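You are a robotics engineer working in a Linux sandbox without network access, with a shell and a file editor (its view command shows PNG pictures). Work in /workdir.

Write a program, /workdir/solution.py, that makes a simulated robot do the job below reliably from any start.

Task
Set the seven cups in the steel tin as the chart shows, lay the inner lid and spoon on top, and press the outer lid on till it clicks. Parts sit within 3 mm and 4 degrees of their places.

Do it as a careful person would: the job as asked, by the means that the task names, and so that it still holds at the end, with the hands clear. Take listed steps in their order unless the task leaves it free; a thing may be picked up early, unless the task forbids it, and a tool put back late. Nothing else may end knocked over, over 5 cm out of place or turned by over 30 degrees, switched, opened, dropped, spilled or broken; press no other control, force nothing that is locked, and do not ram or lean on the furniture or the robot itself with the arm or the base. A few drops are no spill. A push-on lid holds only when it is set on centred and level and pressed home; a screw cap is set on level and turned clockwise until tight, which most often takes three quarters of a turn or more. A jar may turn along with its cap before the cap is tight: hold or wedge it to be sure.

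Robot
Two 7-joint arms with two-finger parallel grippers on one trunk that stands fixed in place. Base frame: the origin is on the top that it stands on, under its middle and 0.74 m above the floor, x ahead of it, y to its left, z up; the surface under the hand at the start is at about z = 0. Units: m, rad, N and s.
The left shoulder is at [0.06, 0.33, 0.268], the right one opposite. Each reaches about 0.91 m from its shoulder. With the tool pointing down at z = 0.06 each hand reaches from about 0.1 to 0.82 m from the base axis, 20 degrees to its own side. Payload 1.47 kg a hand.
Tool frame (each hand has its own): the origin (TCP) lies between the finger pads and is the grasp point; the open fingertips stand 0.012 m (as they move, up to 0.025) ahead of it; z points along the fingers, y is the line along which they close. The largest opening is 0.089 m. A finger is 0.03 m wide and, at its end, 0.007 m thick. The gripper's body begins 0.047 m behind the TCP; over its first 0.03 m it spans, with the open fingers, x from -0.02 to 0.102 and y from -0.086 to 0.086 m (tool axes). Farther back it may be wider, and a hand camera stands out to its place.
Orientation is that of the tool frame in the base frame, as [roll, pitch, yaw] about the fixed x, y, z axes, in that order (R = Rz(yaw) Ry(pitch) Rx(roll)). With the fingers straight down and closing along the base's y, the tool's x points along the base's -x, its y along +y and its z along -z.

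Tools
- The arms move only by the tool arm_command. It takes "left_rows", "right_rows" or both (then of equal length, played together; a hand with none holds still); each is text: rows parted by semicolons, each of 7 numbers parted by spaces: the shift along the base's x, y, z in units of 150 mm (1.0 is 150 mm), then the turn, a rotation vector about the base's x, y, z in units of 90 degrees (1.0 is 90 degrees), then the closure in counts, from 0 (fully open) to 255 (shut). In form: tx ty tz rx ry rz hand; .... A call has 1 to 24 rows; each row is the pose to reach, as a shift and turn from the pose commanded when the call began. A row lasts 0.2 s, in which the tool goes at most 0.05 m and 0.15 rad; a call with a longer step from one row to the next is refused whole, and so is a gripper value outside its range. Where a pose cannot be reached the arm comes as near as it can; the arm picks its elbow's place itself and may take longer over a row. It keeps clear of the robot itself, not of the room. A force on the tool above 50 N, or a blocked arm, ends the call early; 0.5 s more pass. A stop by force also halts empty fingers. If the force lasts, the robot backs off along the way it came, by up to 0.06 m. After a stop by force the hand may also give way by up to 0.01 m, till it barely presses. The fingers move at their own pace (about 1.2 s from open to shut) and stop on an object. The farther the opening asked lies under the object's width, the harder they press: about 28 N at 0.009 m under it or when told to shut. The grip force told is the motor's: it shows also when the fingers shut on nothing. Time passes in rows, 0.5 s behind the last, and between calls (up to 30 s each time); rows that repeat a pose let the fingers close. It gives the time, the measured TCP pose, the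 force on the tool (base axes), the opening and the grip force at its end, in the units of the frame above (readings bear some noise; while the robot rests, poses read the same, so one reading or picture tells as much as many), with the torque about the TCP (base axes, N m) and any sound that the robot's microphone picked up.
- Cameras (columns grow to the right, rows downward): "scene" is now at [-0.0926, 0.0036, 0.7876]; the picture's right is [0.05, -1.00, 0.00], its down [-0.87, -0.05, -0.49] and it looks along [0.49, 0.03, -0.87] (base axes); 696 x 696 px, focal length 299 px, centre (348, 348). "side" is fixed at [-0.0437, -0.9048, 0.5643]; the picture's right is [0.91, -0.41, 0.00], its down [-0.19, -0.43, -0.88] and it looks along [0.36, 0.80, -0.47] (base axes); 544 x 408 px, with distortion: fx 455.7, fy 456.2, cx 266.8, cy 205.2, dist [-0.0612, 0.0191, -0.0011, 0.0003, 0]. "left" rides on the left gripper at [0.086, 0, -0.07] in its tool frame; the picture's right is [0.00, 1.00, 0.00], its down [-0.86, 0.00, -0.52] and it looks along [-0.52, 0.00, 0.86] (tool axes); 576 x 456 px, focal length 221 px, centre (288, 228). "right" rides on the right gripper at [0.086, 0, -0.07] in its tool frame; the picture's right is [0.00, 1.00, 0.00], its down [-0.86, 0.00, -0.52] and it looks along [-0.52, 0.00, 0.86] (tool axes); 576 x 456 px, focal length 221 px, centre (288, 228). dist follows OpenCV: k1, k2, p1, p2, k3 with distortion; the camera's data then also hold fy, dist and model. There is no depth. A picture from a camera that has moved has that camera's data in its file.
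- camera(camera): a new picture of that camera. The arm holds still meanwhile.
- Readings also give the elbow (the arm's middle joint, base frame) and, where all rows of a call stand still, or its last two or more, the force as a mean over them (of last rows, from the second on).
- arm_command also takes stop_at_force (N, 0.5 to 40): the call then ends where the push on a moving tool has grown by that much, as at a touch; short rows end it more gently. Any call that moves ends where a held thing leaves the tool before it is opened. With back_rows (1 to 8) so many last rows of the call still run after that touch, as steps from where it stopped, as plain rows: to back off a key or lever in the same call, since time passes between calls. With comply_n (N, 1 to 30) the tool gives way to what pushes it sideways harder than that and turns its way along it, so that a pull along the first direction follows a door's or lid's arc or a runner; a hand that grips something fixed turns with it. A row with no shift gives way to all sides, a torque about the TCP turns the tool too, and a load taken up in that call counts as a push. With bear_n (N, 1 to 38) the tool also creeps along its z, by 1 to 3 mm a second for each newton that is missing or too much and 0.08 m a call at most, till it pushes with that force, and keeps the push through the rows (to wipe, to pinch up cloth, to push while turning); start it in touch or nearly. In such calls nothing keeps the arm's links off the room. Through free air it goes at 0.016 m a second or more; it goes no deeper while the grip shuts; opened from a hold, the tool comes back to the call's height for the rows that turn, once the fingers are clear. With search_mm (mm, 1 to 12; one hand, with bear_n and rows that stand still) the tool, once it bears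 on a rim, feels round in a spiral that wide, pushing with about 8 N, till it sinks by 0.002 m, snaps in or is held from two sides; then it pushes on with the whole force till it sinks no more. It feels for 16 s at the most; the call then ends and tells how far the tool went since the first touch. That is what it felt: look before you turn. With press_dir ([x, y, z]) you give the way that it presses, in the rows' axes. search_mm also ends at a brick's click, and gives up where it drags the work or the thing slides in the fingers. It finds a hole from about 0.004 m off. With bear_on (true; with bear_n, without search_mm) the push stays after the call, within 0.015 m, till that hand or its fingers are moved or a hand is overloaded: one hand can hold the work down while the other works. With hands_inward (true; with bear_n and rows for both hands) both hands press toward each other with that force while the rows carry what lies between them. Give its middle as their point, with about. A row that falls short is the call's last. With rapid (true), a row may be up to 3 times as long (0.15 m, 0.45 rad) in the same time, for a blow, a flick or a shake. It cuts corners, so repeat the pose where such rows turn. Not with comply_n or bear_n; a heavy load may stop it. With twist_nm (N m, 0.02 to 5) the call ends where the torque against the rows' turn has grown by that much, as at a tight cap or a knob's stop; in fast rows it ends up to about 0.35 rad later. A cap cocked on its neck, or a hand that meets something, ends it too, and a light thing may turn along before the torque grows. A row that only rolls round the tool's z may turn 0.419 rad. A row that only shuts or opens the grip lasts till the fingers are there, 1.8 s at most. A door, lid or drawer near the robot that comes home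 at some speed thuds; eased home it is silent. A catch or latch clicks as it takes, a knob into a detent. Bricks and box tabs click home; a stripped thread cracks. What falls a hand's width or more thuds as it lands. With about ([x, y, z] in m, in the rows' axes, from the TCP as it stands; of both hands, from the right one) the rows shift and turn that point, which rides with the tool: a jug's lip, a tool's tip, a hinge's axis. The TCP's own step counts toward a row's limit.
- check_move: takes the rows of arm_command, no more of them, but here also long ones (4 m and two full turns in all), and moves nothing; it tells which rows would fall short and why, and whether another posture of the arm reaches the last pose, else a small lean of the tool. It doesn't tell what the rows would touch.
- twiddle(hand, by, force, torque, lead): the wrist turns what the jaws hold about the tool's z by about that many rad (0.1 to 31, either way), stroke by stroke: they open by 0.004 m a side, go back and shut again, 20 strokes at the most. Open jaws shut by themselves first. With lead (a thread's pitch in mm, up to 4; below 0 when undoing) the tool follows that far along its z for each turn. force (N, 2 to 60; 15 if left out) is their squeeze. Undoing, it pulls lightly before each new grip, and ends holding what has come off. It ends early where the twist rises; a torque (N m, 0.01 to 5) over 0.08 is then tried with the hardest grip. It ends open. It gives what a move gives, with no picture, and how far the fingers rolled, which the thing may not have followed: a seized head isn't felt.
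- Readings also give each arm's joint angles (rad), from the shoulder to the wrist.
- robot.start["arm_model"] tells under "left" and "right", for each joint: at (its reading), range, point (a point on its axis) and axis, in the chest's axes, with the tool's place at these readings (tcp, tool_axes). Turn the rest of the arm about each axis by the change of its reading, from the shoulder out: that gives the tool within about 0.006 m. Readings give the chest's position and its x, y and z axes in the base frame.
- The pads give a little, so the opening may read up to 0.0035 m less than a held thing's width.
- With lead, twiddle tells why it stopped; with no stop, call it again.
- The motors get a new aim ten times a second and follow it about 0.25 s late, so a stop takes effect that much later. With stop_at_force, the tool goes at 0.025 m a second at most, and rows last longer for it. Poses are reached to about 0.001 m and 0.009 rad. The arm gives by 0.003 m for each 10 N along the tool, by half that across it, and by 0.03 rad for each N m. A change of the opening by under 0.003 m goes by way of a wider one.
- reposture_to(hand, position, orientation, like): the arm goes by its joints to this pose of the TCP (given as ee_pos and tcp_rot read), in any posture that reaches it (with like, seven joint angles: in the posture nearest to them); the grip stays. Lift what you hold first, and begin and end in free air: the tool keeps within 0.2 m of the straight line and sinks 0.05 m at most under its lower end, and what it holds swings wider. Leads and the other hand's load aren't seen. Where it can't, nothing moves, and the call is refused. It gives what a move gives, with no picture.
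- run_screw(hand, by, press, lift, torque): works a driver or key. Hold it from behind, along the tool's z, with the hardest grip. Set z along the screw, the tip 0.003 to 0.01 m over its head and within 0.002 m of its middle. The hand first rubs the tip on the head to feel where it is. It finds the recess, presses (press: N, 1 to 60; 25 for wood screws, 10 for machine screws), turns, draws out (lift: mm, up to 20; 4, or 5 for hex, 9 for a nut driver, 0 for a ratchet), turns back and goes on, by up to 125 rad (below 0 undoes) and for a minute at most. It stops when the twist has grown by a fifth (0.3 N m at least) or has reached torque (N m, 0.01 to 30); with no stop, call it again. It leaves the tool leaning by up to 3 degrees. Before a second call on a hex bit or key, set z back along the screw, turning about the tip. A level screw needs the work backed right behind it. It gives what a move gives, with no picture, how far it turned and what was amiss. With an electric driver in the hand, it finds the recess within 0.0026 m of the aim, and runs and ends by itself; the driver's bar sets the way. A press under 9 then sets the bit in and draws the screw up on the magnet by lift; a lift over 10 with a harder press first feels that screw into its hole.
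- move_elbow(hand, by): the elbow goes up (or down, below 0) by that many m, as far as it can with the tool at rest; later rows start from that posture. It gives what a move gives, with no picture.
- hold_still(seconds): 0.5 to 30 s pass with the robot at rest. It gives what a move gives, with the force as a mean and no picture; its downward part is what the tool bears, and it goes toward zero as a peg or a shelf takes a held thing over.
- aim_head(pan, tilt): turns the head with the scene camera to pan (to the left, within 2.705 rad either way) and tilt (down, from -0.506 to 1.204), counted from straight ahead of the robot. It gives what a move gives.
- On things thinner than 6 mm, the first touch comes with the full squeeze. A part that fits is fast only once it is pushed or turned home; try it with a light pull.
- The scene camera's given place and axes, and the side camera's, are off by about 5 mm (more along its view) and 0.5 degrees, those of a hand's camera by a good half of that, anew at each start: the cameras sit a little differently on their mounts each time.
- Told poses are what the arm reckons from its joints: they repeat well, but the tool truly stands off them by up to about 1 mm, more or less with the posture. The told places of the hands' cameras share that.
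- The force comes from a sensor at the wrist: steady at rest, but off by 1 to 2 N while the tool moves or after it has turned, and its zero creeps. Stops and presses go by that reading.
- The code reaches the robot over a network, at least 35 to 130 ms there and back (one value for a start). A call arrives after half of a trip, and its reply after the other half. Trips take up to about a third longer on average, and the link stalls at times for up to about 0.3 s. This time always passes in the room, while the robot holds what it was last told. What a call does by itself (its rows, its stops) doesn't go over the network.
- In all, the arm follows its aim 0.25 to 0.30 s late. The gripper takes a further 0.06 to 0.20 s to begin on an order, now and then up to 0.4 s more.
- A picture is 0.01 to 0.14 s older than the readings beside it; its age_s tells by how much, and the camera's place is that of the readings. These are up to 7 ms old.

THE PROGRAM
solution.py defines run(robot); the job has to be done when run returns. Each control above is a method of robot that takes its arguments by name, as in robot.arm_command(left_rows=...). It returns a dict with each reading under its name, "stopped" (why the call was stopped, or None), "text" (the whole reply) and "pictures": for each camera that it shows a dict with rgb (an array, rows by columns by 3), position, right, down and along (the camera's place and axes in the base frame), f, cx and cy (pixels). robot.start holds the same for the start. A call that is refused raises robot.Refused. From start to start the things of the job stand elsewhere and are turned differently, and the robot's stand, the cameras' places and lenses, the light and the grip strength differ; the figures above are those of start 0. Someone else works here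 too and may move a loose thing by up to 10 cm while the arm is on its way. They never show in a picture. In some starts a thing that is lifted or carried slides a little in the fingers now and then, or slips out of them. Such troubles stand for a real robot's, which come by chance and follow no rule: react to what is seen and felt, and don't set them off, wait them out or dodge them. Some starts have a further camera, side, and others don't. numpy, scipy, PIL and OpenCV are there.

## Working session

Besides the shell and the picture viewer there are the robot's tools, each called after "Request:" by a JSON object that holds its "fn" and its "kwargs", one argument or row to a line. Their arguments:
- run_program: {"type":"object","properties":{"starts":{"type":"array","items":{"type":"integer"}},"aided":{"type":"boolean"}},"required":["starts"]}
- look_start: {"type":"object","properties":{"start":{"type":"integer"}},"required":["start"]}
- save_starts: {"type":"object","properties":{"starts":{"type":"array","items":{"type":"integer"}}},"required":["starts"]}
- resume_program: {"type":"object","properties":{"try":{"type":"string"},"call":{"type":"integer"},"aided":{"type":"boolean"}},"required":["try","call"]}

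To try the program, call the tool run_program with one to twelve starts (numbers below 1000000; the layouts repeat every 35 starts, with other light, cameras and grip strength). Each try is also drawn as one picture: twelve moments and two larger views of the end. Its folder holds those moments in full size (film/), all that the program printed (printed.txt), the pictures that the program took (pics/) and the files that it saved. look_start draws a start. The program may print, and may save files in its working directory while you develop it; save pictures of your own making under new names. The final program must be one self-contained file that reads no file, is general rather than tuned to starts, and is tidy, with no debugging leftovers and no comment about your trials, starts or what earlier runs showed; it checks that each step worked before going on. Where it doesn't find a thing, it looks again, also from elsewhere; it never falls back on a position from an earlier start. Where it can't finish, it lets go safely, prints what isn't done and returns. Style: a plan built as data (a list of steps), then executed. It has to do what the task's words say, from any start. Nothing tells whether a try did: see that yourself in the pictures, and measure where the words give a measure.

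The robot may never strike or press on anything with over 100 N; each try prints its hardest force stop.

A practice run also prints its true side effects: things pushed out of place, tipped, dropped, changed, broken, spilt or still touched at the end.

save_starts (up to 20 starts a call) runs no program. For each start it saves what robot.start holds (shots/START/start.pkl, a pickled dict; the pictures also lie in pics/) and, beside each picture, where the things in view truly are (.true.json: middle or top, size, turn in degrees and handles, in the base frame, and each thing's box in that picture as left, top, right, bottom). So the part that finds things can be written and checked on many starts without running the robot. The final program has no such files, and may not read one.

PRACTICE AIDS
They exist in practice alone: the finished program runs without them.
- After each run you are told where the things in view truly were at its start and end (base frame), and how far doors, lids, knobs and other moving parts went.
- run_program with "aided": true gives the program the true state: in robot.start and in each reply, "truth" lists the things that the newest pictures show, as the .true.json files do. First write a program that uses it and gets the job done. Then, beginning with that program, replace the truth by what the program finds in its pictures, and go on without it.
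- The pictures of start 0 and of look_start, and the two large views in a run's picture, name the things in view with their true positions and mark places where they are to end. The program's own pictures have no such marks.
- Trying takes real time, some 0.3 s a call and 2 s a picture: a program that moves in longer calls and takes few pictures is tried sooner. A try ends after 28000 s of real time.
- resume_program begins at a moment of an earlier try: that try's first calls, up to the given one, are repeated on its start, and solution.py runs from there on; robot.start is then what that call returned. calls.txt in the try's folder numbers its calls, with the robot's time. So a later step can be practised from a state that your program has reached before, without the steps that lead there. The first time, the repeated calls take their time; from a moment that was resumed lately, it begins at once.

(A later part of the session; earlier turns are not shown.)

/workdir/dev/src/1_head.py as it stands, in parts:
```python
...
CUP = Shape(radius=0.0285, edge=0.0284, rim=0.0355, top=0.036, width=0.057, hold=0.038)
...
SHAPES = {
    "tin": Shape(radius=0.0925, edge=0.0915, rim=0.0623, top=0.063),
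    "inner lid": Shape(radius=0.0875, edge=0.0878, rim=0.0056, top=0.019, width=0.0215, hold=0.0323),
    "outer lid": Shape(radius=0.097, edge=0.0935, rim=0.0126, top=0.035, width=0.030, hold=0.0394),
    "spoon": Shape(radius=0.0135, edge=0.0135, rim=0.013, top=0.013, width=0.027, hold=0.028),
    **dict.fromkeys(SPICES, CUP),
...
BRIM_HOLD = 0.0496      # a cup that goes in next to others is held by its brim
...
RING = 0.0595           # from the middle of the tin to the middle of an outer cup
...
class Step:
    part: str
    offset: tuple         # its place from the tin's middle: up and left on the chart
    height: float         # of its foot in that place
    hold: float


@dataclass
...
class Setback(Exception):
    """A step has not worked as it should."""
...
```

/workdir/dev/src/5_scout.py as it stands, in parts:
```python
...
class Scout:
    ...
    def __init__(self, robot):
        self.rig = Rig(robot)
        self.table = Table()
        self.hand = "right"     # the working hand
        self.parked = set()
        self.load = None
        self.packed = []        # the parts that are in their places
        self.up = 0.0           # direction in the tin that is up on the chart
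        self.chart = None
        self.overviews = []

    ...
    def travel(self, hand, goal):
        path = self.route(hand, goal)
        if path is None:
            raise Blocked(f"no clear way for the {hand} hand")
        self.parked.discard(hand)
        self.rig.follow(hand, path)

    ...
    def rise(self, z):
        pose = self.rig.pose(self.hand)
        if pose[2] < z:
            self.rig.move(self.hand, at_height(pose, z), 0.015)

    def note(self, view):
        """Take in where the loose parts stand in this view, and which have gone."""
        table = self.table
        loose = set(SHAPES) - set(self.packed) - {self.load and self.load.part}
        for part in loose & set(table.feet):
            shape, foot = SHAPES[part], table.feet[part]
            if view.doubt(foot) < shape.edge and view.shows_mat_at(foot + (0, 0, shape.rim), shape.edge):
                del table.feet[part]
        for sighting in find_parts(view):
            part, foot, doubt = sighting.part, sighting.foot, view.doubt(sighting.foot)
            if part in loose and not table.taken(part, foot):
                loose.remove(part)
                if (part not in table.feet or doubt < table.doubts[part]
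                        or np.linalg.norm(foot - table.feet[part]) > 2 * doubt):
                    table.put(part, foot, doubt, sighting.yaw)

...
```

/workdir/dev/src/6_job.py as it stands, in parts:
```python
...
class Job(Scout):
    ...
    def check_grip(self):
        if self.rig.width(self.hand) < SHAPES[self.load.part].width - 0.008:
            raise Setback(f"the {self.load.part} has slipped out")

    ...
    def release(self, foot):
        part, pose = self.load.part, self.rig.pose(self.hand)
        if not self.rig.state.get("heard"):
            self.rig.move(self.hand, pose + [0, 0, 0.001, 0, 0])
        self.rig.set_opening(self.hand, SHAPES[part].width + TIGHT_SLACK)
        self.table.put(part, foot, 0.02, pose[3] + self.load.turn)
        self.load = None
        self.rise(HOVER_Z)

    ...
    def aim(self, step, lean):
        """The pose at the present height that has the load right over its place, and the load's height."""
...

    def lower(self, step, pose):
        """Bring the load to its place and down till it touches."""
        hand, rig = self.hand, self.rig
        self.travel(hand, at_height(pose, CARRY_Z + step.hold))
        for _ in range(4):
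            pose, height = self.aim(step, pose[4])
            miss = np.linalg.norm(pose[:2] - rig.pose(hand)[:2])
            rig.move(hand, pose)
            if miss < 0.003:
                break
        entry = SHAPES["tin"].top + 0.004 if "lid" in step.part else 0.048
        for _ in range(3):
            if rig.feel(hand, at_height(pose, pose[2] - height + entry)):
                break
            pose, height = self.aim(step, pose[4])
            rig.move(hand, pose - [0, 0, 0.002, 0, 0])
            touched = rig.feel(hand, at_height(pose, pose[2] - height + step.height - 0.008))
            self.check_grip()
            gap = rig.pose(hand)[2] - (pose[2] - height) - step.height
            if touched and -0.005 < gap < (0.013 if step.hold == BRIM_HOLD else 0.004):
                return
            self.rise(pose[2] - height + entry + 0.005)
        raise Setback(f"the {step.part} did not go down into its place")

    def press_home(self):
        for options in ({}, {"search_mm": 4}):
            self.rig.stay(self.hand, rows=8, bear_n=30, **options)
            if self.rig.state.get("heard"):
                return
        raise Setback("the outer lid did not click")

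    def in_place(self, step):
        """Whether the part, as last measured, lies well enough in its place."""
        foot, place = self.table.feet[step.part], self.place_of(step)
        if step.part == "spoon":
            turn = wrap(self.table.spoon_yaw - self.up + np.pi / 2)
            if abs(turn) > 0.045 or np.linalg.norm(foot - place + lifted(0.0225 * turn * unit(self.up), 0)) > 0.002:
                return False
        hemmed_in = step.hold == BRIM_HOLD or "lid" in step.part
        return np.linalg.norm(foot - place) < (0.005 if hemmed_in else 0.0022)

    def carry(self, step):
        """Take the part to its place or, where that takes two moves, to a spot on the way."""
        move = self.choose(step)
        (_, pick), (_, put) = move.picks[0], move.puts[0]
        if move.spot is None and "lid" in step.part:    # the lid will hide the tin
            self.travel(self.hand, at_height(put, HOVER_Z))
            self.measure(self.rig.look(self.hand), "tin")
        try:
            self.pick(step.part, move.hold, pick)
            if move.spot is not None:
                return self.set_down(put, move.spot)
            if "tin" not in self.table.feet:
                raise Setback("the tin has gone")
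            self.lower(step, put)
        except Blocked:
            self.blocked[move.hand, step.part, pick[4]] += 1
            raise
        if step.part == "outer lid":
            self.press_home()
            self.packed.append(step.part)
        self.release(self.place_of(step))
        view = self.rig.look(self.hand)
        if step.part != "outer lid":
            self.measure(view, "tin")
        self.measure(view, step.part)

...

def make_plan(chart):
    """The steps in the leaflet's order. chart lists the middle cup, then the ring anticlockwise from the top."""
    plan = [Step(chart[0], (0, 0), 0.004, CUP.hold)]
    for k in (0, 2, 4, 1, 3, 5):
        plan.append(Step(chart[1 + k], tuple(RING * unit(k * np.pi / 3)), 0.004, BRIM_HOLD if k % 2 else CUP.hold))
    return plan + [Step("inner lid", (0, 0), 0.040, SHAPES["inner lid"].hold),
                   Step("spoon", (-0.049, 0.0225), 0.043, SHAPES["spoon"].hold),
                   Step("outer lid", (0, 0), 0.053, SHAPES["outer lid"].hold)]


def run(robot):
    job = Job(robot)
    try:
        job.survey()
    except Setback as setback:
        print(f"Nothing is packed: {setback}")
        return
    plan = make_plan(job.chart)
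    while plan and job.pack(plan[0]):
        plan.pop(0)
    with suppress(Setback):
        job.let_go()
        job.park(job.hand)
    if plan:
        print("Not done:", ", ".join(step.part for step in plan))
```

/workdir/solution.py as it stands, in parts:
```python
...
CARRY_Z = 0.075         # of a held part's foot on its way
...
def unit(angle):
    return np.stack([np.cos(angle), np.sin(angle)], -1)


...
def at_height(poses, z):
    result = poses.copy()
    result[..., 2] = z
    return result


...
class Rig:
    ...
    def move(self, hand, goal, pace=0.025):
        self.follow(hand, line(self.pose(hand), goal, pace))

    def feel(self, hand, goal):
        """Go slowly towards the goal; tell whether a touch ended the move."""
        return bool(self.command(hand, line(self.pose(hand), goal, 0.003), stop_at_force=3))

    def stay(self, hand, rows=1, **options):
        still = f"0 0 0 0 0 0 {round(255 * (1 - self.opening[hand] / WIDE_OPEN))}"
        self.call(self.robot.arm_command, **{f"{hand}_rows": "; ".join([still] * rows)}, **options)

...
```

View /workdir/view/a.png

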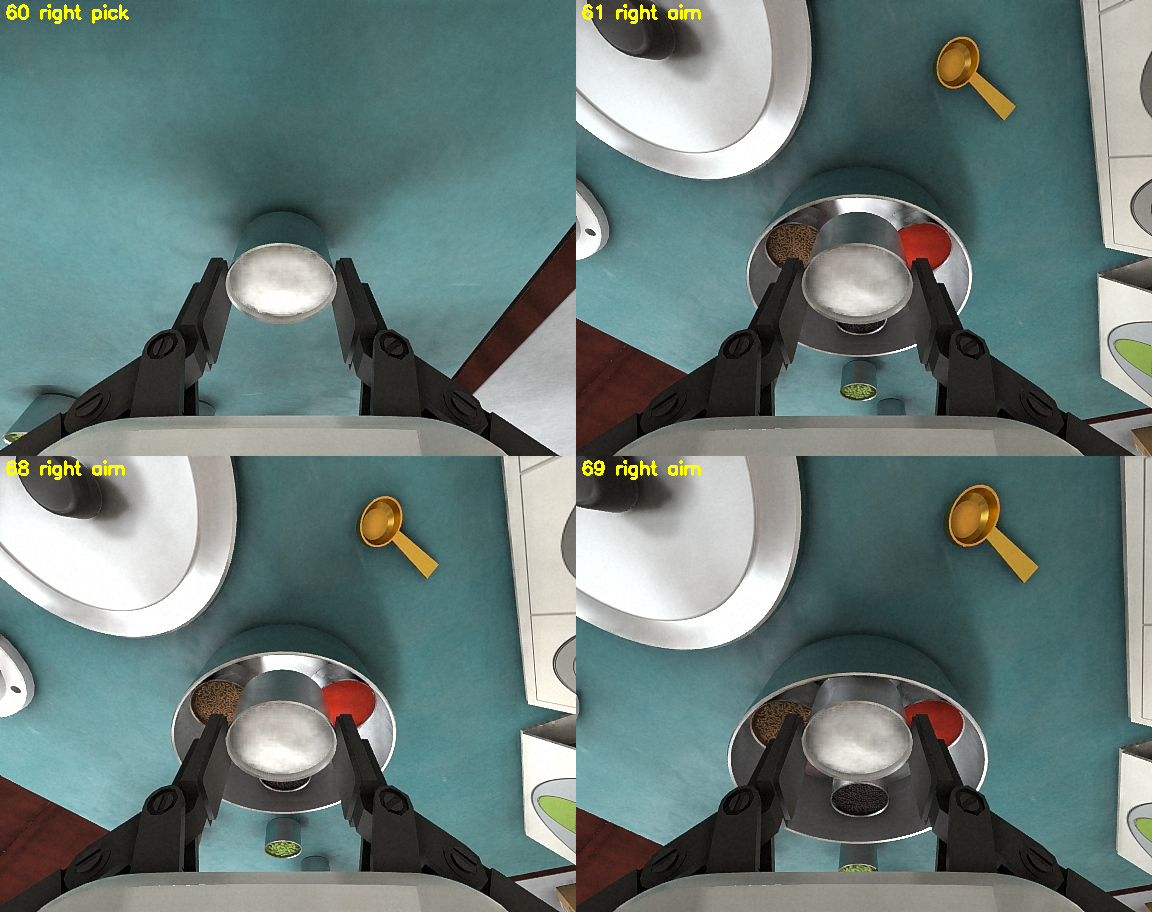

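```bash
cd /workdir/dev; python3 - <<'E'
import re
p='src/6_job.py'; s=open(p).read()
old=s[s.index("    def lower(self, step, pose):"):s.index("    def in_place(self, step):")]
new='''    def lower(self, step, pose):
        """Bring the load to its place and down till it touches; give how far above its place that is."""
        hand, rig = self.hand, self.rig
        self.travel(hand, at_height(pose, CARRY_Z + step.hold))
        off_the_rim = replace(step, offset=0.95 * np.array(step.offset))
        for _ in range(4):
            pose, height = self.aim(off_the_rim, pose[4])
            miss = np.linalg.norm(pose[:2] - rig.pose(hand)[:2])
            rig.move(hand, pose)
            if miss < 0.003:
                break
        entry = SHAPES["tin"].top + 0.004 if "lid" in step.part else 0.048
        for _ in range(3):
            if rig.feel(hand, at_height(pose, pose[2] - height + entry)):
                break
            pose, height = self.aim(step, pose[4])
            rig.move(hand, pose - [0, 0, 0.002, 0, 0])
            touched = rig.feel(hand, at_height(pose, pose[2] - height + step.height - 0.008))
            self.check_grip()
            gap = rig.pose(hand)[2] - (pose[2] - height) - step.height
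            if touched and -0.005 < gap < step.gap:
                return gap
            self.rise(pose[2] - height + entry + 0.005)
        raise Setback(f"the {step.part} did not go down into its place")

    def press_home(self, seated):
        """Press the outer lid till it clicks; unless it is seated squarely, feel round for the rim."""
        for options in [{}] * seated + [{"search_mm": 4}, {"search_mm": 7}]:
            self.rig.stay(self.hand, rows=8, bear_n=30, **options)
            if any(sound in str(self.rig.state.get("heard")) for sound in ("snap", "click")):
                return
            self.check_grip()
        raise Setback("the outer lid did not click")

'''
s=s.replace(old,new)
s=s.replace('''            self.lower(step, put)
        except Blocked:''','''            gap = self.lower(step, put)
        except Blocked:''')
s=s.replace('''            self.press_home()
            self.packed.append(step.part)
''','''            self.press_home(seated=bool(gap < 0.0028))
            self.packed.add(step.part)
''')
s=s.replace('''        if not self.rig.state.get("heard"):
            self.rig.move''','''        if part not in self.packed:
            self.rig.move''')
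s=s.replace("self.packed.append(step.part)","self.packed.add(step.part)")
old=s[s.index("def make_plan(chart):"):s.index("def run(robot):")]
new='''def make_plan(chart):
    """The steps in the leaflet's order. chart lists the middle cup, then the ring anticlockwise from the top."""
    ring = [(spice, tuple(RING * unit(k * np.pi / 3))) for k, spice in enumerate(chart[1:])]
    return [
        Step(chart[0], (0, 0), 0.004, CUP.hold),
        *(Step(spice, offset, 0.004, CUP.hold) for spice, offset in ring[0::2]),
        *(Step(spice, offset, 0.004, BRIM_HOLD, gap=0.013) for spice, offset in ring[1::2]),
        Step("inner lid", (0, 0), 0.040, SHAPES["inner lid"].hold),
        Step("spoon", (-0.049, 0.0225), 0.043, SHAPES["spoon"].hold),
        Step("outer lid", (0, 0), 0.053, SHAPES["outer lid"].hold, gap=0.012),
    ]


'''
s=s.replace(old,new)
open(p,'w').write(s)
p='src/1_head.py'; s=open(p).read()
s=s.replace('''    height: float         # of its foot in that place
    hold: float
''','''    height: float         # of its foot in that place
    hold: float           # height of the TCP above its foot
    gap: float = 0.004    # how far above that place the first touch may come
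''')
open(p,'w').write(s)
p='src/5_scout.py'; s=open(p).read()
s=s.replace("self.packed = []        # the parts","self.packed = set()     # the parts").replace("set(SHAPES) - set(self.packed) - {","set(SHAPES) - self.packed - {")
open(p,'w').write(s)
E
grep -n "packed" src/*.py debug.py; cat src/*.py debug.py > ../solution.py; python3 -c "import ast;ast.parse(open('/workdir/solution.py').read())"; grep -h "touch at" ../runs/020*/log.txt | awk '{print $5}' | sort -n | uniq -c | awk '{printf "%s:%s ",$2,$1}'
```

```text
src/5_scout.py:21:        self.packed = set()     # the parts that are in their places
src/5_scout.py:70:        loose = set(SHAPES) - self.packed - {self.load and self.load.part}
src/6_job.py:36:        gap = self.table.clearance(hand, approach, opening, [part, *self.packed]).min(0)
src/6_job.py:169:        if part not in self.packed:
src/6_job.py:263:            self.packed.add(step.part)
src/6_job.py:328:                    self.packed.add(step.part)
src/6_job.py:334:            if step.part in self.packed:
src/6_job.py:357:        print(f"Nothing is packed: {setback}")
debug.py:21:           load=J.load and (J.load.part,J.load.hold),where=inspect.stack()[2].function,packed=list(J.packed),up=J.up,mount=self.mounts[camera],feet=dict(J.table.feet))
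-1.4:1 -1.1:1 -0.8:2 -0.6:4 -0.5:3 -0.4:1 -0.3:3 -0.2:5 -0.1:7 -0.0:4 0.0:2 0.1:7 0.2:2 0.3:1 0.4:1 0.5:2 1.4:1 1.5:1 1.6:1 1.9:1 2.1:1 2.2:1 2.9:1 3.9:2 6.3:1 6.4:1 6.5:1 6.7:1 6.8:1 6.9:1 7.0:2 7.1:2 7.2:3 7.4:1 7.5:2 7.6:3 7.7:1 7.8:2 7.9:1 8.0:1 8.1:1 8.2:3 8.3:1 8.4:1 8.5:2 8.7:1 8.8:1 8.9:1 9.3:3 12.3:1 12.7:1 
```

Request:
{"fn": "run_program", "kwargs": {
  "starts": [146,147,148,149,150,151,152,153,154,155,156,157],
  "aided": true
}}

```text
start 146: the program ran to its end; ended at 649 s after 477 calls; force stops 0; side effects: none; picture: runs/026_start146/film.png
truly, at the start (base frame, m): steel spice tin middle [0.282, -0.249, 0.032], turned -95.0 degrees; turmeric cup middle [0.315, -0.406, 0.018], turned 22.0 degrees; chili cup middle [0.434, -0.683, 0.018], turned 100.0 degrees; coriander cup middle [0.169, -0.411, 0.018], turned 173.0 degrees; mustard seed cup middle [0.326, -0.505, 0.018], turned 76.0 degrees; cardamom cup middle [0.136, -0.526, 0.018], turned 61.0 degrees; cumin cup middle [0.445, -0.428, 0.018], turned -18.0 degrees; salt cup middle [0.223, -0.602, 0.018], turned -89.0 degrees; inner lid middle [0.327, 0.243, 0.01], turned -29.0 degrees; brass spoon middle [0.432, -0.165, 0.007], turned -116.0 degrees; outer lid middle [0.219, -0.016, 0.018], turned -86.0 degrees; leaflet middle [0.617, -0.135, 0.133], turned -90.0 degrees; steelware carton middle [0.63, 0.245, 0.08], turned -88.0 degrees
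truly, at the end (base frame, m): steel spice tin middle [0.283, -0.249, 0.032], turned -95.0 degrees; turmeric cup middle [0.284, -0.248, 0.022], turned 98.0 degrees; chili cup middle [0.343, -0.249, 0.022], turned 145.0 degrees; coriander cup middle [0.313, -0.301, 0.022], turned 148.0 degrees; mustard seed cup middle [0.254, -0.301, 0.022], turned 159.0 degrees; cardamom cup middle [0.225, -0.25, 0.022], turned 180.0 degrees; cumin cup middle [0.252, -0.197, 0.022], turned 147.0 degrees; salt cup middle [0.313, -0.197, 0.022], turned 33.0 degrees; inner lid middle [0.283, -0.249, 0.05], turned -74.0 degrees; brass spoon middle [0.234, -0.25, 0.05], turned -90.0 degrees; outer lid middle [0.283, -0.249, 0.071], turned -124.0 degrees

start 147: the program ran to its end; ended at 637 s after 487 calls; force stops 0; side effects: none; picture: runs/026_start147/film.png
truly, at the start (base frame, m): steel spice tin middle [0.259, -0.028, 0.032], turned -92.0 degrees; turmeric cup middle [0.352, -0.314, 0.018], turned 119.0 degrees; chili cup middle [0.405, -0.468, 0.018], turned 10.0 degrees; coriander cup middle [0.127, -0.19, 0.018], turned 60.0 degrees; mustard seed cup middle [0.303, -0.485, 0.018], turned 4.0 degrees; cardamom cup middle [0.186, -0.395, 0.018], turned 168.0 degrees; cumin cup middle [0.387, -0.22, 0.018], turned 49.0 degrees; salt cup middle [0.311, -0.402, 0.018], turned -86.0 degrees; inner lid middle [0.362, 0.437, 0.01], turned 87.0 degrees; brass spoon middle [0.432, 0.061, 0.007], turned 30.0 degrees; outer lid middle [0.25, 0.22, 0.018], turned -82.0 degrees; spice chart middle [0.614, -0.315, 0.133], turned -90.0 degrees; leaflet middle [0.596, 0.066, 0.133], turned -92.0 degrees
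truly, at the end (base frame, m): steel spice tin middle [0.259, -0.027, 0.032], turned -92.0 degrees; turmeric cup middle [0.259, -0.027, 0.022], turned 163.0 degrees; chili cup middle [0.32, -0.028, 0.022], turned 32.0 degrees; coriander cup middle [0.289, -0.079, 0.022], turned 75.0 degrees; mustard seed cup middle [0.23, -0.079, 0.022], turned 85.0 degrees; cardamom cup middle [0.199, -0.028, 0.022], turned 158.0 degrees; cumin cup middle [0.231, 0.025, 0.022], turned 150.0 degrees; salt cup middle [0.289, 0.023, 0.022], turned -11.0 degrees; inner lid middle [0.26, -0.028, 0.05], turned 5.0 degrees; brass spoon middle [0.211, -0.028, 0.05], turned -90.0 degrees; outer lid middle [0.259, -0.027, 0.071], turned -97.0 degrees

start 148: the program ran to its end; ended at 649 s after 485 calls; force stops 0; side effects: none; picture: runs/026_start148/film.png
truly, at the start (base frame, m): steel spice tin middle [0.278, -0.133, 0.032], turned -87.0 degrees; turmeric cup middle [0.303, -0.517, 0.018], turned 80.0 degrees; chili cup middle [0.18, -0.422, 0.018], turned -162.0 degrees; coriander cup middle [0.491, -0.31, 0.018], turned -162.0 degrees; mustard seed cup middle [0.427, -0.489, 0.018], turned -97.0 degrees; cardamom cup middle [0.077, -0.213, 0.018], turned -58.0 degrees; cumin cup middle [0.358, -0.401, 0.018], turned -145.0 degrees; salt cup middle [0.27, -0.305, 0.018], turned -45.0 degrees; inner lid middle [0.364, 0.318, 0.01], turned 89.0 degrees; brass spoon middle [0.413, -0.107, 0.007], turned -75.0 degrees; outer lid middle [0.27, 0.1, 0.018], turned 5.0 degrees; leaflet middle [0.581, -0.018, 0.133], turned -86.0 degrees; spice chart middle [0.586, -0.513, 0.133], turned -87.0 degrees
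truly, at the end (base frame, m): steel spice tin middle [0.279, -0.134, 0.032], turned -87.0 degrees; turmeric cup middle [0.278, -0.134, 0.022], turned 162.0 degrees; chili cup middle [0.339, -0.135, 0.022], turned -82.0 degrees; coriander cup middle [0.308, -0.186, 0.022], turned -117.0 degrees; mustard seed cup middle [0.249, -0.185, 0.022], turned 0.0 degrees; cardamom cup middle [0.219, -0.135, 0.022], turned -118.0 degrees; cumin cup middle [0.249, -0.082, 0.022], turned -11.0 degrees; salt cup middle [0.309, -0.083, 0.022], turned -129.0 degrees; inner lid middle [0.28, -0.135, 0.05], turned 18.0 degrees; brass spoon middle [0.231, -0.135, 0.05], turned -90.0 degrees; outer lid middle [0.279, -0.134, 0.071], turned -20.0 degrees

start 149: the program ran to its end; ended at 780 s after 597 calls; force stops 0; side effects: none; picture: runs/026_start149/film.png
truly, at the start (base frame, m): steel spice tin middle [0.206, 0.008, 0.032], turned 21.0 degrees; turmeric cup middle [0.379, -0.49, 0.018], turned -46.0 degrees; chili cup middle [0.229, -0.413, 0.018], turned 164.0 degrees; coriander cup middle [0.063, -0.216, 0.018], turned 43.0 degrees; mustard seed cup middle [0.259, -0.174, 0.018], turned 46.0 degrees; cardamom cup middle [0.204, -0.303, 0.018], turned -93.0 degrees; cumin cup middle [0.348, -0.337, 0.018], turned -163.0 degrees; salt cup middle [0.398, -0.165, 0.018], turned 81.0 degrees; inner lid middle [0.267, 0.485, 0.01], turned -3.0 degrees; brass spoon middle [0.407, 0.135, 0.007], turned -1.0 degrees; outer lid middle [0.245, 0.24, 0.018], turned -90.0 degrees; leaflet middle [0.56, 0.124, 0.133], turned -90.0 degrees; spice chart middle [0.546, -0.292, 0.133], turned -91.0 degrees
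truly, at the end (base frame, m): steel spice tin middle [0.206, 0.008, 0.032], turned 21.0 degrees; turmeric cup middle [0.206, 0.007, 0.022], turned 49.0 degrees; chili cup middle [0.266, 0.009, 0.022], turned 176.0 degrees; coriander cup middle [0.237, -0.043, 0.022], turned 42.0 degrees; mustard seed cup middle [0.177, -0.043, 0.022], turned 69.0 degrees; cardamom cup middle [0.146, 0.008, 0.022], turned -61.0 degrees; cumin cup middle [0.176, 0.061, 0.022], turned -36.0 degrees; salt cup middle [0.236, 0.06, 0.022], turned 96.0 degrees; inner lid middle [0.206, 0.007, 0.05], turned -108.0 degrees; brass spoon middle [0.158, 0.008, 0.05], turned -89.0 degrees; outer lid middle [0.206, 0.008, 0.071], turned -120.0 degrees; orange panel middle [0.23, -0.929, 0.064], turned -90.0 degrees

start 150: the program ran to its end; ended at 633 s after 462 calls; force stops 0; side effects: none; picture: runs/026_start150/film.png
truly, at the start (base frame, m): steel spice tin middle [0.3, -0.024, 0.032], turned -85.0 degrees; turmeric cup middle [0.41, -0.337, 0.018], turned 32.0 degrees; chili cup middle [0.209, -0.478, 0.018], turned 103.0 degrees; coriander cup middle [0.217, -0.26, 0.018], turned 28.0 degrees; mustard seed cup middle [0.368, -0.497, 0.018], turned -74.0 degrees; cardamom cup middle [0.31, -0.21, 0.018], turned -84.0 degrees; cumin cup middle [0.424, -0.227, 0.018], turned 27.0 degrees; salt cup middle [0.282, -0.389, 0.018], turned -173.0 degrees; inner lid middle [0.37, 0.46, 0.01], turned 89.0 degrees; brass spoon middle [0.453, 0.04, 0.007], turned 140.0 degrees; outer lid middle [0.261, 0.214, 0.018], turned -106.0 degrees; leaflet middle [0.613, 0.067, 0.133], turned -89.0 degrees; spice chart middle [0.609, -0.325, 0.133], turned -90.0 degrees
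truly, at the end (base frame, m): steel spice tin middle [0.3, -0.024, 0.032], turned -85.0 degrees; turmeric cup middle [0.3, -0.024, 0.022], turned 83.0 degrees; chili cup middle [0.36, -0.024, 0.022], turned 139.0 degrees; coriander cup middle [0.33, -0.076, 0.022], turned 164.0 degrees; mustard seed cup middle [0.271, -0.076, 0.022], turned 16.0 degrees; cardamom cup middle [0.24, -0.024, 0.022], turned -107.0 degrees; cumin cup middle [0.271, 0.028, 0.022], turned 132.0 degrees; salt cup middle [0.33, 0.026, 0.022], turned -96.0 degrees; inner lid middle [0.301, -0.025, 0.05], turned 14.0 degrees; brass spoon middle [0.251, -0.025, 0.05], turned -90.0 degrees; outer lid middle [0.3, -0.024, 0.071], turned -128.0 degrees

start 151: the program ran to its end; ended at 652 s after 528 calls; force stops 0; side effects: none; picture: runs/026_start151/film.png
truly, at the start (base frame, m): steel spice tin middle [0.277, 0.015, 0.032], turned -88.0 degrees; turmeric cup middle [0.43, -0.263, 0.018], turned 136.0 degrees; chili cup middle [0.176, -0.306, 0.018], turned 13.0 degrees; coriander cup middle [0.133, -0.16, 0.018], turned 76.0 degrees; mustard seed cup middle [0.447, -0.014, 0.018], turned 97.0 degrees; cardamom cup middle [0.272, -0.245, 0.018], turned -97.0 degrees; cumin cup middle [0.376, -0.166, 0.018], turned 74.0 degrees; salt cup middle [0.202, -0.444, 0.018], turned -44.0 degrees; inner lid middle [0.355, 0.501, 0.01], turned -179.0 degrees; brass spoon middle [0.449, 0.35, 0.007], turned 170.0 degrees; outer lid middle [0.224, 0.233, 0.018], turned -179.0 degrees; steelware carton middle [0.63, 0.495, 0.08], turned -88.0 degrees; leaflet middle [0.614, 0.088, 0.133], turned -91.0 degrees; spice chart middle [0.609, -0.275, 0.133], turned -90.0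 degrees
truly, at the end (base frame, m): steel spice tin middle [0.277, 0.015, 0.032], turned -88.0 degrees; turmeric cup middle [0.278, 0.016, 0.022], turned -165.0 degrees; chili cup middle [0.338, 0.016, 0.022], turned 7.0 degrees; coriander cup middle [0.307, -0.036, 0.022], turned 129.0 degrees; mustard seed cup middle [0.247, -0.035, 0.022], turned 121.0 degrees; cardamom cup middle [0.218, 0.015, 0.022], turned -117.0 degrees; cumin cup middle [0.248, 0.068, 0.022], turned 164.0 degrees; salt cup middle [0.308, 0.068, 0.022], turned 61.0 degrees; inner lid middle [0.279, 0.016, 0.05], turned 100.0 degrees; brass spoon middle [0.229, 0.015, 0.05], turned -90.0 degrees; outer lid middle [0.277, 0.015, 0.071], turned -134.0 degrees

start 152: the program ran to its end; ended at 569 s after 433 calls; force stops 0; side effects: none; picture: runs/026_start152/film.png
truly, at the start (base frame, m): steel spice tin middle [0.287, 0.089, 0.032], turned -87.0 degrees; turmeric cup middle [0.423, -0.327, 0.018], turned 162.0 degrees; chili cup middle [0.439, -0.022, 0.018], turned -96.0 degrees; coriander cup middle [0.153, -0.071, 0.018], turned -77.0 degrees; mustard seed cup middle [0.262, -0.089, 0.018], turned 14.0 degrees; cardamom cup middle [0.103, -0.189, 0.018], turned -119.0 degrees; cumin cup middle [0.41, -0.178, 0.018], turned 87.0 degrees; salt cup middle [0.306, -0.191, 0.018], turned 95.0 degrees; inner lid middle [0.341, 0.545, 0.01], turned 53.0 degrees; brass spoon middle [0.385, 0.272, 0.007], turned -98.0 degrees; outer lid middle [0.252, 0.298, 0.018], turned 180.0 degrees; steelware carton middle [0.63, 0.545, 0.08], turned -88.0 degrees; leaflet middle [0.596, 0.209, 0.133], turned -89.0 degrees; spice chart middle [0.611, -0.221, 0.133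], turned -90.0 degrees
truly, at the end (base frame, m): steel spice tin middle [0.288, 0.09, 0.032], turned -87.0 degrees; turmeric cup middle [0.288, 0.089, 0.022], turned -138.0 degrees; chili cup middle [0.348, 0.09, 0.022], turned -60.0 degrees; coriander cup middle [0.319, 0.038, 0.022], turned -25.0 degrees; mustard seed cup middle [0.258, 0.038, 0.022], turned 22.0 degrees; cardamom cup middle [0.228, 0.091, 0.022], turned 153.0 degrees; cumin cup middle [0.258, 0.142, 0.022], turned -176.0 degrees; salt cup middle [0.318, 0.141, 0.022], turned 123.0 degrees; inner lid middle [0.289, 0.09, 0.05], turned -33.0 degrees; brass spoon middle [0.241, 0.09, 0.05], turned -89.0 degrees; outer lid middle [0.288, 0.09, 0.071], turned -158.0 degrees

start 153: the program ran to its end; ended at 557 s after 443 calls; force stops 0; side effects: none; picture: runs/026_start153/film.png
truly, at the start (base frame, m): steel spice tin middle [0.3, -0.045, 0.032], turned -90.0 degrees; turmeric cup middle [0.454, -0.348, 0.018], turned -130.0 degrees; chili cup middle [0.276, -0.431, 0.018], turned -77.0 degrees; coriander cup middle [0.088, -0.118, 0.018], turned 90.0 degrees; mustard seed cup middle [0.267, -0.202, 0.018], turned 172.0 degrees; cardamom cup middle [0.254, -0.315, 0.018], turned -84.0 degrees; cumin cup middle [0.069, -0.207, 0.018], turned -25.0 degrees; salt cup middle [0.357, -0.331, 0.018], turned 49.0 degrees; inner lid middle [0.369, 0.441, 0.01], turned 140.0 degrees; brass spoon middle [0.454, -0.15, 0.007], turned 4.0 degrees; outer lid middle [0.339, 0.191, 0.018], turned -82.0 degrees; leaflet middle [0.607, 0.099, 0.133], turned -89.0 degrees; spice chart middle [0.615, -0.316, 0.133], turned -91.0 degrees
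truly, at the end (base frame, m): steel spice tin middle [0.3, -0.044, 0.032], turned -90.0 degrees; turmeric cup middle [0.299, -0.044, 0.022], turned -98.0 degrees; chili cup middle [0.36, -0.045, 0.022], turned -54.0 degrees; coriander cup middle [0.329, -0.095, 0.022], turned 75.0 degrees; mustard seed cup middle [0.271, -0.095, 0.022], turned -165.0 degrees; cardamom cup middle [0.24, -0.043, 0.022], turned -45.0 degrees; cumin cup middle [0.27, 0.008, 0.022], turned 0.0 degrees; salt cup middle [0.329, 0.007, 0.022], turned 108.0 degrees; inner lid middle [0.3, -0.045, 0.05], turned 57.0 degrees; brass spoon middle [0.251, -0.044, 0.05], turned -89.0 degrees; outer lid middle [0.3, -0.044, 0.071], turned -112.0 degrees

start 154: the program ran to its end; ended at 726 s after 536 calls; force stops 0; side effects: none; picture: runs/026_start154/film.png
truly, at the start (base frame, m): steel spice tin middle [0.3, -0.262, 0.032], turned -89.0 degrees; turmeric cup middle [0.34, -0.666, 0.018], turned -62.0 degrees; chili cup middle [0.164, -0.466, 0.018], turned 63.0 degrees; coriander cup middle [0.118, -0.577, 0.018], turned -160.0 degrees; mustard seed cup middle [0.351, -0.527, 0.018], turned -21.0 degrees; cardamom cup middle [0.446, -0.403, 0.018], turned -98.0 degrees; cumin cup middle [0.455, -0.267, 0.018], turned -177.0 degrees; salt cup middle [0.449, -0.534, 0.018], turned 180.0 degrees; inner lid middle [0.339, 0.24, 0.01], turned 50.0 degrees; brass spoon middle [0.392, 0.011, 0.007], turned 100.0 degrees; outer lid middle [0.245, -0.007, 0.018], turned -91.0 degrees; leaflet middle [0.609, -0.145, 0.133], turned -90.0 degrees; steelware carton middle [0.63, 0.245, 0.08], turned -88.0 degrees
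truly, at the end (base frame, m): steel spice tin middle [0.3, -0.262, 0.032], turned -89.0 degrees; turmeric cup middle [0.3, -0.262, 0.022], turned 6.0 degrees; chili cup middle [0.36, -0.261, 0.022], turned -172.0 degrees; coriander cup middle [0.33, -0.313, 0.022], turned -123.0 degrees; mustard seed cup middle [0.271, -0.314, 0.022], turned 52.0 degrees; cardamom cup middle [0.241, -0.261, 0.022], turned -45.0 degrees; cumin cup middle [0.272, -0.209, 0.022], turned 168.0 degrees; salt cup middle [0.331, -0.21, 0.022], turned -82.0 degrees; inner lid middle [0.301, -0.262, 0.05], turned -2.0 degrees; brass spoon middle [0.252, -0.262, 0.05], turned -90.0 degrees; outer lid middle [0.3, -0.262, 0.071], turned -136.0 degrees

start 155: the program ran to its end; ended at 644 s after 472 calls; force stops 0; side effects: none; picture: runs/026_start155/film.png
truly, at the start (base frame, m): steel spice tin middle [0.228, 0.045, 0.032], turned -24.0 degrees; turmeric cup middle [0.381, -0.274, 0.018], turned 180.0 degrees; chili cup middle [0.326, -0.17, 0.018], turned 143.0 degrees; coriander cup middle [0.062, -0.23, 0.018], turned 89.0 degrees; mustard seed cup middle [0.4, -0.374, 0.018], turned 172.0 degrees; cardamom cup middle [0.407, -0.068, 0.018], turned -177.0 degrees; cumin cup middle [0.152, -0.157, 0.018], turned -151.0 degrees; salt cup middle [0.296, -0.312, 0.018], turned -104.0 degrees; inner lid middle [0.257, 0.533, 0.01], turned -142.0 degrees; brass spoon middle [0.39, 0.191, 0.007], turned -93.0 degrees; outer lid middle [0.248, 0.289, 0.018], turned -90.0 degrees; leaflet middle [0.542, 0.207, 0.133], turned -91.0 degrees; spice chart middle [0.559, -0.225, 0.133], turned -90.0 degrees; steelware carton middle [0.58, 0.545, 0.08], turned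 -88.0 degrees
truly, at the end (base frame, m): steel spice tin middle [0.228, 0.045, 0.032], turned -24.0 degrees; turmeric cup middle [0.228, 0.046, 0.022], turned 143.0 degrees; chili cup middle [0.288, 0.047, 0.022], turned -156.0 degrees; coriander cup middle [0.258, -0.006, 0.022], turned 147.0 degrees; mustard seed cup middle [0.199, -0.006, 0.022], turned -84.0 degrees; cardamom cup middle [0.168, 0.045, 0.022], turned 122.0 degrees; cumin cup middle [0.199, 0.098, 0.022], turned 134.0 degrees; salt cup middle [0.258, 0.096, 0.022], turned -52.0 degrees; inner lid middle [0.228, 0.045, 0.05], turned 113.0 degrees; brass spoon middle [0.18, 0.045, 0.05], turned -89.0 degrees; outer lid middle [0.228, 0.045, 0.071], turned -61.0 degrees; orange panel middle [0.23, -0.879, 0.064], turned -90.0 degrees

start 156: the program ran to its end; ended at 583 s after 456 calls; force stops 0; side effects: none; picture: runs/026_start156/film.png
truly, at the start (base frame, m): steel spice tin middle [0.269, 0.067, 0.032], turned -89.0 degrees; turmeric cup middle [0.138, -0.233, 0.018], turned 175.0 degrees; chili cup middle [0.288, -0.409, 0.018], turned 169.0 degrees; coriander cup middle [0.268, -0.102, 0.018], turned -174.0 degrees; mustard seed cup middle [0.168, -0.097, 0.018], turned -158.0 degrees; cardamom cup middle [0.358, -0.159, 0.018], turned 87.0 degrees; cumin cup middle [0.433, -0.056, 0.018], turned -75.0 degrees; salt cup middle [0.403, -0.393, 0.018], turned 148.0 degrees; inner lid middle [0.386, 0.552, 0.01], turned 93.0 degrees; brass spoon middle [0.438, 0.117, 0.007], turned -131.0 degrees; outer lid middle [0.267, 0.323, 0.018], turned -73.0 degrees; leaflet middle [0.598, 0.163, 0.133], turned -89.0 degrees; spice chart middle [0.6, -0.231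, 0.133], turned -92.0 degrees; steelware carton middle [0.63, 0.545, 0.08], turned -88.0 degrees
truly, at the end (base frame, m): steel spice tin middle [0.269, 0.067, 0.032], turned -89.0 degrees; turmeric cup middle [0.268, 0.066, 0.022], turned -135.0 degrees; chili cup middle [0.328, 0.067, 0.022], turned -169.0 degrees; coriander cup middle [0.298, 0.016, 0.022], turned -105.0 degrees; mustard seed cup middle [0.239, 0.014, 0.022], turned -150.0 degrees; cardamom cup middle [0.209, 0.066, 0.022], turned 58.0 degrees; cumin cup middle [0.239, 0.118, 0.022], turned 6.0 degrees; salt cup middle [0.298, 0.118, 0.022], turned -146.0 degrees; inner lid middle [0.269, 0.067, 0.05], turned 10.0 degrees; brass spoon middle [0.22, 0.068, 0.05], turned -90.0 degrees; outer lid middle [0.269, 0.067, 0.071], turned -65.0 degrees

start 157: the program ran to its end; ended at 676 s after 495 calls; force stops 0; side effects: none; picture: runs/026_start157/film.png
truly, at the start (base frame, m): steel spice tin middle [0.267, 0.144, 0.032], turned -94.0 degrees; turmeric cup middle [0.322, -0.291, 0.018], turned -84.0 degrees; chili cup middle [0.443, -0.252, 0.018], turned 126.0 degrees; coriander cup middle [0.331, -0.072, 0.018], turned 152.0 degrees; mustard seed cup middle [0.148, -0.016, 0.018], turned 1.0 degrees; cardamom cup middle [0.438, 0.052, 0.018], turned -70.0 degrees; cumin cup middle [0.445, -0.081, 0.018], turned -163.0 degrees; salt cup middle [0.126, -0.157, 0.018], turned -2.0 degrees; inner lid middle [0.389, 0.614, 0.01], turned 74.0 degrees; brass spoon middle [0.443, 0.305, 0.007], turned -114.0 degrees; outer lid middle [0.281, 0.374, 0.018], turned -102.0 degrees; spice chart middle [0.609, -0.125, 0.133], turned -90.0 degrees; leaflet middle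 [0.611, 0.243, 0.133], turned -90.0 degrees
truly, at the end (base frame, m): steel spice tin middle [0.268, 0.144, 0.032], turned -94.0 degrees; turmeric cup middle [0.268, 0.144, 0.022], turned -25.0 degrees; chili cup middle [0.328, 0.144, 0.022], turned 103.0 degrees; coriander cup middle [0.299, 0.093, 0.022], turned 147.0 degrees; mustard seed cup middle [0.238, 0.091, 0.022], turned -50.0 degrees; cardamom cup middle [0.209, 0.143, 0.022], turned -30.0 degrees; cumin cup middle [0.238, 0.196, 0.022], turned 10.0 degrees; salt cup middle [0.298, 0.195, 0.022], turned -146.0 degrees; inner lid middle [0.268, 0.144, 0.05], turned -7.0 degrees; brass spoon middle [0.22, 0.144, 0.05], turned -90.0 degrees; outer lid middle [0.268, 0.144, 0.071], turned -155.0 degrees; orange panel middle [0.28, -0.779, 0.064], turned -90.0 degrees
```

```bash
cd /workdir/dev; python3 brief.py 026
```

```text
== 026_start146
116 #17 survey 0.0 inner lid: 2, cumin: 3, tin: 1, outer lid: 9, cardamom: 16, coriander: 2, turmeric: 3, mustard: 2, spoon: 5, salt: 2, chili: 4 set()
649 #90 real 1028
   R t-0.5 turm1.4 R t0.2 chil0.5 R t-0.5 cumi0.5 R t-1.0 must0.9 R t7.6 salt0.6 >R t7.2 L t7.7 card1.8 >R t7.0 R t8.3 cori0.6 R t-0.1 inne1.0 L t0.4 spoo0.0 R t1.6 oute0.0
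   {'m:cup': 0.56, 'h:cup': 1.2, 'm:tin': 0.67, 'm:salt': 0.66, 'h:salt': 1.02, 'm:inner': 0.99, 'h:inner': 1.01, 'm:spoon': 1.0, 'h:spoon': 1.0, 'm:outer': 0.69, 'h:outer': 0.64}
== 026_start147
113 #15 survey 0.0 spoon: 3, cumin: 9, mustard: 8, salt: 7, coriander: 3, inner lid: 13, tin: 0, cardamom: 1, chili: 8, outer lid: 10, turmeric: 6 set()
243 #35 MOVED mustard [ 303. -485.    0.] [ 390. -452.    0.] 0
243 #35 mustard: the mustard does not show where it should
564 #86 outer lid: the outer lid needs another grip where it stands
636 #95 real 1002
   R t-0.5 turm0.0 R t-0.1 chil1.1 R t0.3 cumi0.9 R R t0.0 must0.5 R t7.6 salt0.5 >R t7.0 R t7.4 card0.5 >R t6.7 R t7.9 cori0.5 L t-0.4 inne1.4 L t-0.3 spoo1.0 L R t1.4 oute0.0
   {'m:cup': 0.6, 'h:cup': 1.17, 'm:tin': 0.7, 'm:salt': 0.57, 'h:salt': 0.99, 'm:inner': 0.93, 'h:inner': 0.95, 'm:spoon': 1.0, 'h:spoon': 1.0, 'm:outer': 0.63, 'h:outer': 0.72}
== 026_start148
112 #15 survey -0.5 spoon: 3, cardamom: 5, inner lid: 12, cumin: 5, coriander: 4, outer lid: 6, tin: 0, salt: 2, mustard: 10, turmeric: 8, chili: 9 set()
564 #76 spoon: stopped in row 11 (left hand): the held thing left the tool; the commanded pose is now the measured one
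625 #89   held outer lid share 0.58 change [ 2.   1.5 -0.2] SLID err (array([-2.5,  1.2,  1.5]), 1)
649 #91 real 1003
   R t0.8 turm1.0 >R t7.2 R t0.4 chil0.7 R t-0.5 cumi1.7 R t-0.4 must0.4 L t8.5 salt0.4 >R t7.5 R t8.4 card0.7 R t7.8 cori0.4 L t0.2 inne1.0 >L L t-0.3 spoo1.8 L t2.1 oute0.0
   {'m:cup': 0.58, 'h:cup': 1.29, 'm:tin': 0.71, 'm:salt': 0.79, 'h:salt': 0.94, 'm:inner': 1.0, 'h:inner': 0.87, 'm:spoon': 1.0, 'h:spoon': 1.0, 'm:outer': 0.62, 'h:outer': 0.65}
== 026_start149
107 #15 survey 0.4 spoon: 1, cumin: 10, cardamom: 2, tin: 1, coriander: 5, mustard: 2, chili: 5, outer lid: 3, salt: 9, turmeric: 13, inner lid: 9 set()
132 #18 turmeric: stopped in row 2 (right hand): the held thing left the tool; the commanded pose is now the measured one
216 #32 MOVED cumin [ 348. -337.    0.] [ 311. -371.    0.] 0
249 #37 cumin: the cumin needs another grip where it stands
326 #51   held mustard share 1.42 change [-1.6 -0.1 -6. ] SLID err (array([-0. , -0.6, -1. ]), 0)
350 #55   held salt share 0.83 change [ 1.8  0.2 -0. ]  err (array([2.7, 1.5, 0. ]), 0)
357 #56   held salt share 1.21 change [-2.5 -0.2  0.8] SLID err (array([ 0.7, -0.2, -0.7]), 1)
392 #60 cardamom: stopped in row 5 (right hand): the held thing left the tool; the commanded pose is now the measured one
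414 #65 cardamom: stopped in row 5 (right hand): the held thing left the tool; the commanded pose is now the measured one
600 #93 spoon: stopped in row 2 (left hand): the held thing left the tool; the commanded pose is now the measured one
752 #110   held outer lid share 0.71 change [ 2.4  0.7 -1.4] SLID err (array([1.6, 1.9, 2.4]), 1)
780 #112 real 1181
   R R t0.3 turm1.0 >R t7.0 R t0.1 chil0.6 R R t0.2 cumi0.7 R t-7.0 t-0.9 must0.8 R t7.0 salt1.4 >R R R t8.3 card0.6 >R t6.5 R t7.9 cori0.9 L t0.1 inne1.0 L >R t7.9 L t0.2 spoo0.8 R t1.6 oute0.0
   {'m:cup': 0.71, 'h:cup': 1.22, 'm:tin': 0.71, 'm:salt': 0.62, 'h:salt': 1.08, 'm:inner': 1.0, 'h:inner': 0.97, 'm:spoon': 0.98, 'h:spoon': 0.52, 'm:outer': 0.64, 'h:outer': 0.76}
== 026_start150
123 #17 survey 0.0 spoon: 6, cardamom: 6, salt: 1, mustard: 2, coriander: 5, cumin: 7, inner lid: 6, turmeric: 1, tin: 0, outer lid: 8, chili: 1 set()
632 #87 real 978
   R t0.0 turm0.0 >R t6.6 R t-0.3 chil0.5 R t0.3 cumi0.5 R t0.1 must0.5 R t7.9 salt1.7 R t8.5 card1.8 >R t6.6 R t8.3 cori0.6 L t0.2 inne1.4 R t-0.6 spoo1.0 L t1.3 oute0.0
   {'m:cup': 0.65, 'h:cup': 1.25, 'm:tin': 0.74, 'm:salt': 0.72, 'h:salt': 1.02, 'm:inner': 1.0, 'h:inner': 0.95, 'm:spoon': 1.0, 'h:spoon': 1.0, 'm:outer': 0.59, 'h:outer': 0.71}
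== 026_start151
103 #15 survey 0.0 cardamom: 1, cumin: 4, coriander: 5, inner lid: 9, tin: 1, chili: 12, mustard: 3, outer lid: 3, turmeric: 6, spoon: 5, salt: 4 set()
290 #45 salt: the salt needs another grip where it stands
297 #48 salt: the salt needs another grip where it stands
624 #98   held outer lid share 0.68 change [ 2.7 -0.9 -1. ] SLID err (array([-0.1,  2. ,  1.3]), 1)
652 #101 real 1024
   R t-0.2 turm1.4 >R t7.6 R t-0.1 chil1.1 R t-0.4 cumi0.6 R t0.1 must1.5 >R >R >R t7.2 R t7.2 salt1.5 R t9.0 card0.5 >R t7.2 R t8.0 cori0.5 L t0.6 inne1.4 >L t7.2 L t0.4 spoo1.0 R t2.7 oute0.0
   {'m:cup': 0.53, 'h:cup': 1.22, 'm:tin': 0.62, 'm:salt': 0.68, 'h:salt': 1.13, 'm:inner': 1.0, 'h:inner': 0.81, 'm:spoon': 0.85, 'h:spoon': 1.0, 'm:outer': 0.65, 'h:outer': 0.68}
== 026_start152
106 #15 survey -0.2 spoon: 4, cardamom: 1, cumin: 0, coriander: 1, mustard: 2, salt: 1, tin: 1, turmeric: 8, chili: 2, outer lid: 3, inner lid: 1 set()
287 #46   held salt share 1.07 change [0.  0.2 4.9] SLID err (array([-0.2,  0.7, -0. ]), 0)
504 #78       no right [ 65.6 127.3  14.  -61.9   0. ]
569 #85 real 921
   R t0.0 turm1.0 R t-0.0 chil0.5 R t-0.4 cumi0.6 R t-0.3 must1.1 R t2.9 salt0.4 >R t7.1 R t8.9 card0.9 R t7.5 cori1.5 L t0.6 inne1.0 L t0.9 spoo1.5 R t1.1 oute0.0
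   {'m:cup': 0.69, 'h:cup': 1.16, 'm:tin': 0.61, 'm:salt': 0.57, 'h:salt': 0.88, 'm:inner': 0.99, 'h:inner': 0.93, 'm:spoon': 1.0, 'h:spoon': 1.0, 'm:outer': 0.64, 'h:outer': 0.68}
== 026_start153
110 #15 survey 0.0 spoon: 8, cardamom: 8, cumin: 9, inner lid: 7, mustard: 9, coriander: 5, salt: 11, tin: 1, outer lid: 5, chili: 4, turmeric: 19 set()
124 #17 MOVED turmeric [ 454. -348.    0.] [ 432. -253.    0.] 0
124 #17 turmeric: the turmeric does not show where it should
294 #44   held mustard share 1.37 change [-1.9  0.3  0.6] SLID err (array([-0.6, -0.8, -0.5]), 1)
537 #87   held outer lid share 0.53 change [-0.   0.6  0. ]  err (array([-3. , -0.6,  0.7]), 1)
557 #88 real 944
   R R t-0.0 turm0.0 R t0.2 chil1.1 >R t7.5 R t-0.2 cumi0.5 R t-0.4 must0.9 R t9.5 salt0.9 L t8.1 card1.1 L t9.3 cori0.6 L t0.2 inne1.0 L t-0.0 spoo0.6 L t6.9 oute0.0
   {'m:cup': 0.56, 'h:cup': 1.19, 'm:tin': 0.73, 'm:salt': 0.6, 'h:salt': 1.01, 'm:inner': 0.97, 'h:inner': 0.79, 'm:spoon': 1.0, 'h:spoon': 1.0, 'm:outer': 0.62, 'h:outer': 0.65}
== 026_start154
116 #17 survey 0.3 spoon: 1, inner lid: 1, cardamom: 3, tin: 1, outer lid: 3, salt: 2, turmeric: 1, chili: 7, cumin: 3, mustard: 2, coriander: 2 set()
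194 #28 MOVED coriander [ 118. -577.    0.] [  61. -528.    0.] 0
207 #29 chili: stopped in row 11 (right hand): the held thing left the tool; the commanded pose is now the measured one
483 #67 coriander: the coriander needs another grip where it stands
726 #101 real 1142
   R t0.0 turm1.0 >R t7.4 R R t-0.2 chil0.9 R t-0.0 cumi0.6 >R t2.8 L t-2.9 must0.6 R t7.8 salt0.6 R t10.8 card1.4 R >R t7.3 R t8.4 cori1.1 R t0.3 inne0.0 L t-0.6 spoo0.3 R t1.4 oute0.0
   {'m:cup': 0.67, 'h:cup': 1.22, 'm:tin': 0.76, 'm:salt': 0.65, 'h:salt': 1.05, 'm:inner': 0.98, 'h:inner': 0.94, 'm:spoon': 1.0, 'h:spoon': 1.0, 'm:outer': 0.74, 'h:outer': 0.7}
== 026_start155
160 #25 survey 0.0 spoon: 2, cumin: 3, mustard: 1, cardamom: 4, salt: 2, tin: 1, chili: 1, outer lid: 7, coriander: 3, turmeric: 1, inner lid: 1 set()
576 #86       no right [ 64.6 127.2  14.  -61.8   0. ]
616 #92   held outer lid share 0.75 change [0.8 0.6 0.2]  err (array([ 2.1, -1.6,  2. ]), 1)
644 #93 real 987
   L t0.2 turm0.0 L t0.1 chil0.5 L t-0.1 cumi0.6 R t-0.3 must0.5 R t8.0 salt1.5 R t7.8 card1.1 >R t7.5 R t8.3 cori0.6 L t0.3 inne1.0 L t0.5 spoo0.6 R t2.4 oute0.0
   {'m:cup': 0.67, 'h:cup': 1.25, 'm:tin': 0.71, 'm:salt': 0.68, 'h:salt': 0.91, 'm:inner': 0.98, 'h:inner': 0.96, 'm:spoon': 1.0, 'h:spoon': 0.98, 'm:outer': 0.67, 'h:outer': 0.78}
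== 026_start156
104 #15 survey -0.1 spoon: 9, cardamom: 4, inner lid: 10, cumin: 4, tin: 1, salt: 6, coriander: 6, outer lid: 4, mustard: 3, turmeric: 4, chili: 6 set()
129 #17 turmeric: stopped in row 7 (right hand): the held thing left the tool; the commanded pose is now the measured one
377 #62 coriander: stopped in row 7 (right hand): the held thing left the tool; the commanded pose is now the measured one
465 #76   held inner lid share 0.99 change [ 0.1 -1.2 -3.9] SLID err (array([0.2, 0.5, 0.9]), 0)
583 #91 real 941
   >R R t0.6 turm1.4 R t0.1 chil0.5 R t0.2 cumi0.7 R t0.6 must1.5 R t7.7 salt1.0 R t8.4 card1.2 R R t8.5 cori0.7 L t0.2 inne0.0 L t0.5 spoo0.9 R t1.7 oute0.0
   {'m:cup': 0.69, 'h:cup': 1.2, 'm:tin': 0.75, 'm:salt': 0.62, 'h:salt': 0.84, 'm:inner': 0.98, 'h:inner': 0.87, 'm:spoon': 1.0, 'h:spoon': 1.0, 'm:outer': 0.65, 'h:outer': 0.68}
== 026_start157
108 #15 survey 0.7 spoon: 5, salt: 6, cardamom: 1, mustard: 1, cumin: 6, inner lid: 7, coriander: 5, tin: 2, chili: 9, turmeric: 9, outer lid: 10 set()
262 #35 cumin: the cumin did not go down into its place
342 #45 result cumin OFF [ 0.  -2.2] true [ 0.4 -1.2]
342 #45 result cumin OFF [ 0.  -2.2] true [ 0.4 -1.2]
676 #96 real 1024
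   R t-0.4 turm1.0 R t0.1 chil0.6 L t7.7 R t-0.7 cumi1.3 cumi1.3 L t-0.2 cumi1.6 L t-0.1 must0.1 L t8.2 salt1.3 L t8.5 card1.7 L t7.9 cori0.6 L t0.2 inne1.0 L t1.1 spoo2.8 L t1.3 oute0.0
   {'m:cup': 0.66, 'h:cup': 1.19, 'm:tin': 0.61, 'm:salt': 0.75, 'h:salt': 0.89, 'm:inner': 1.0, 'h:inner': 0.9, 'm:spoon': 1.0, 'h:spoon': 1.0, 'm:outer': 0.64, 'h:outer': 0.73}
```

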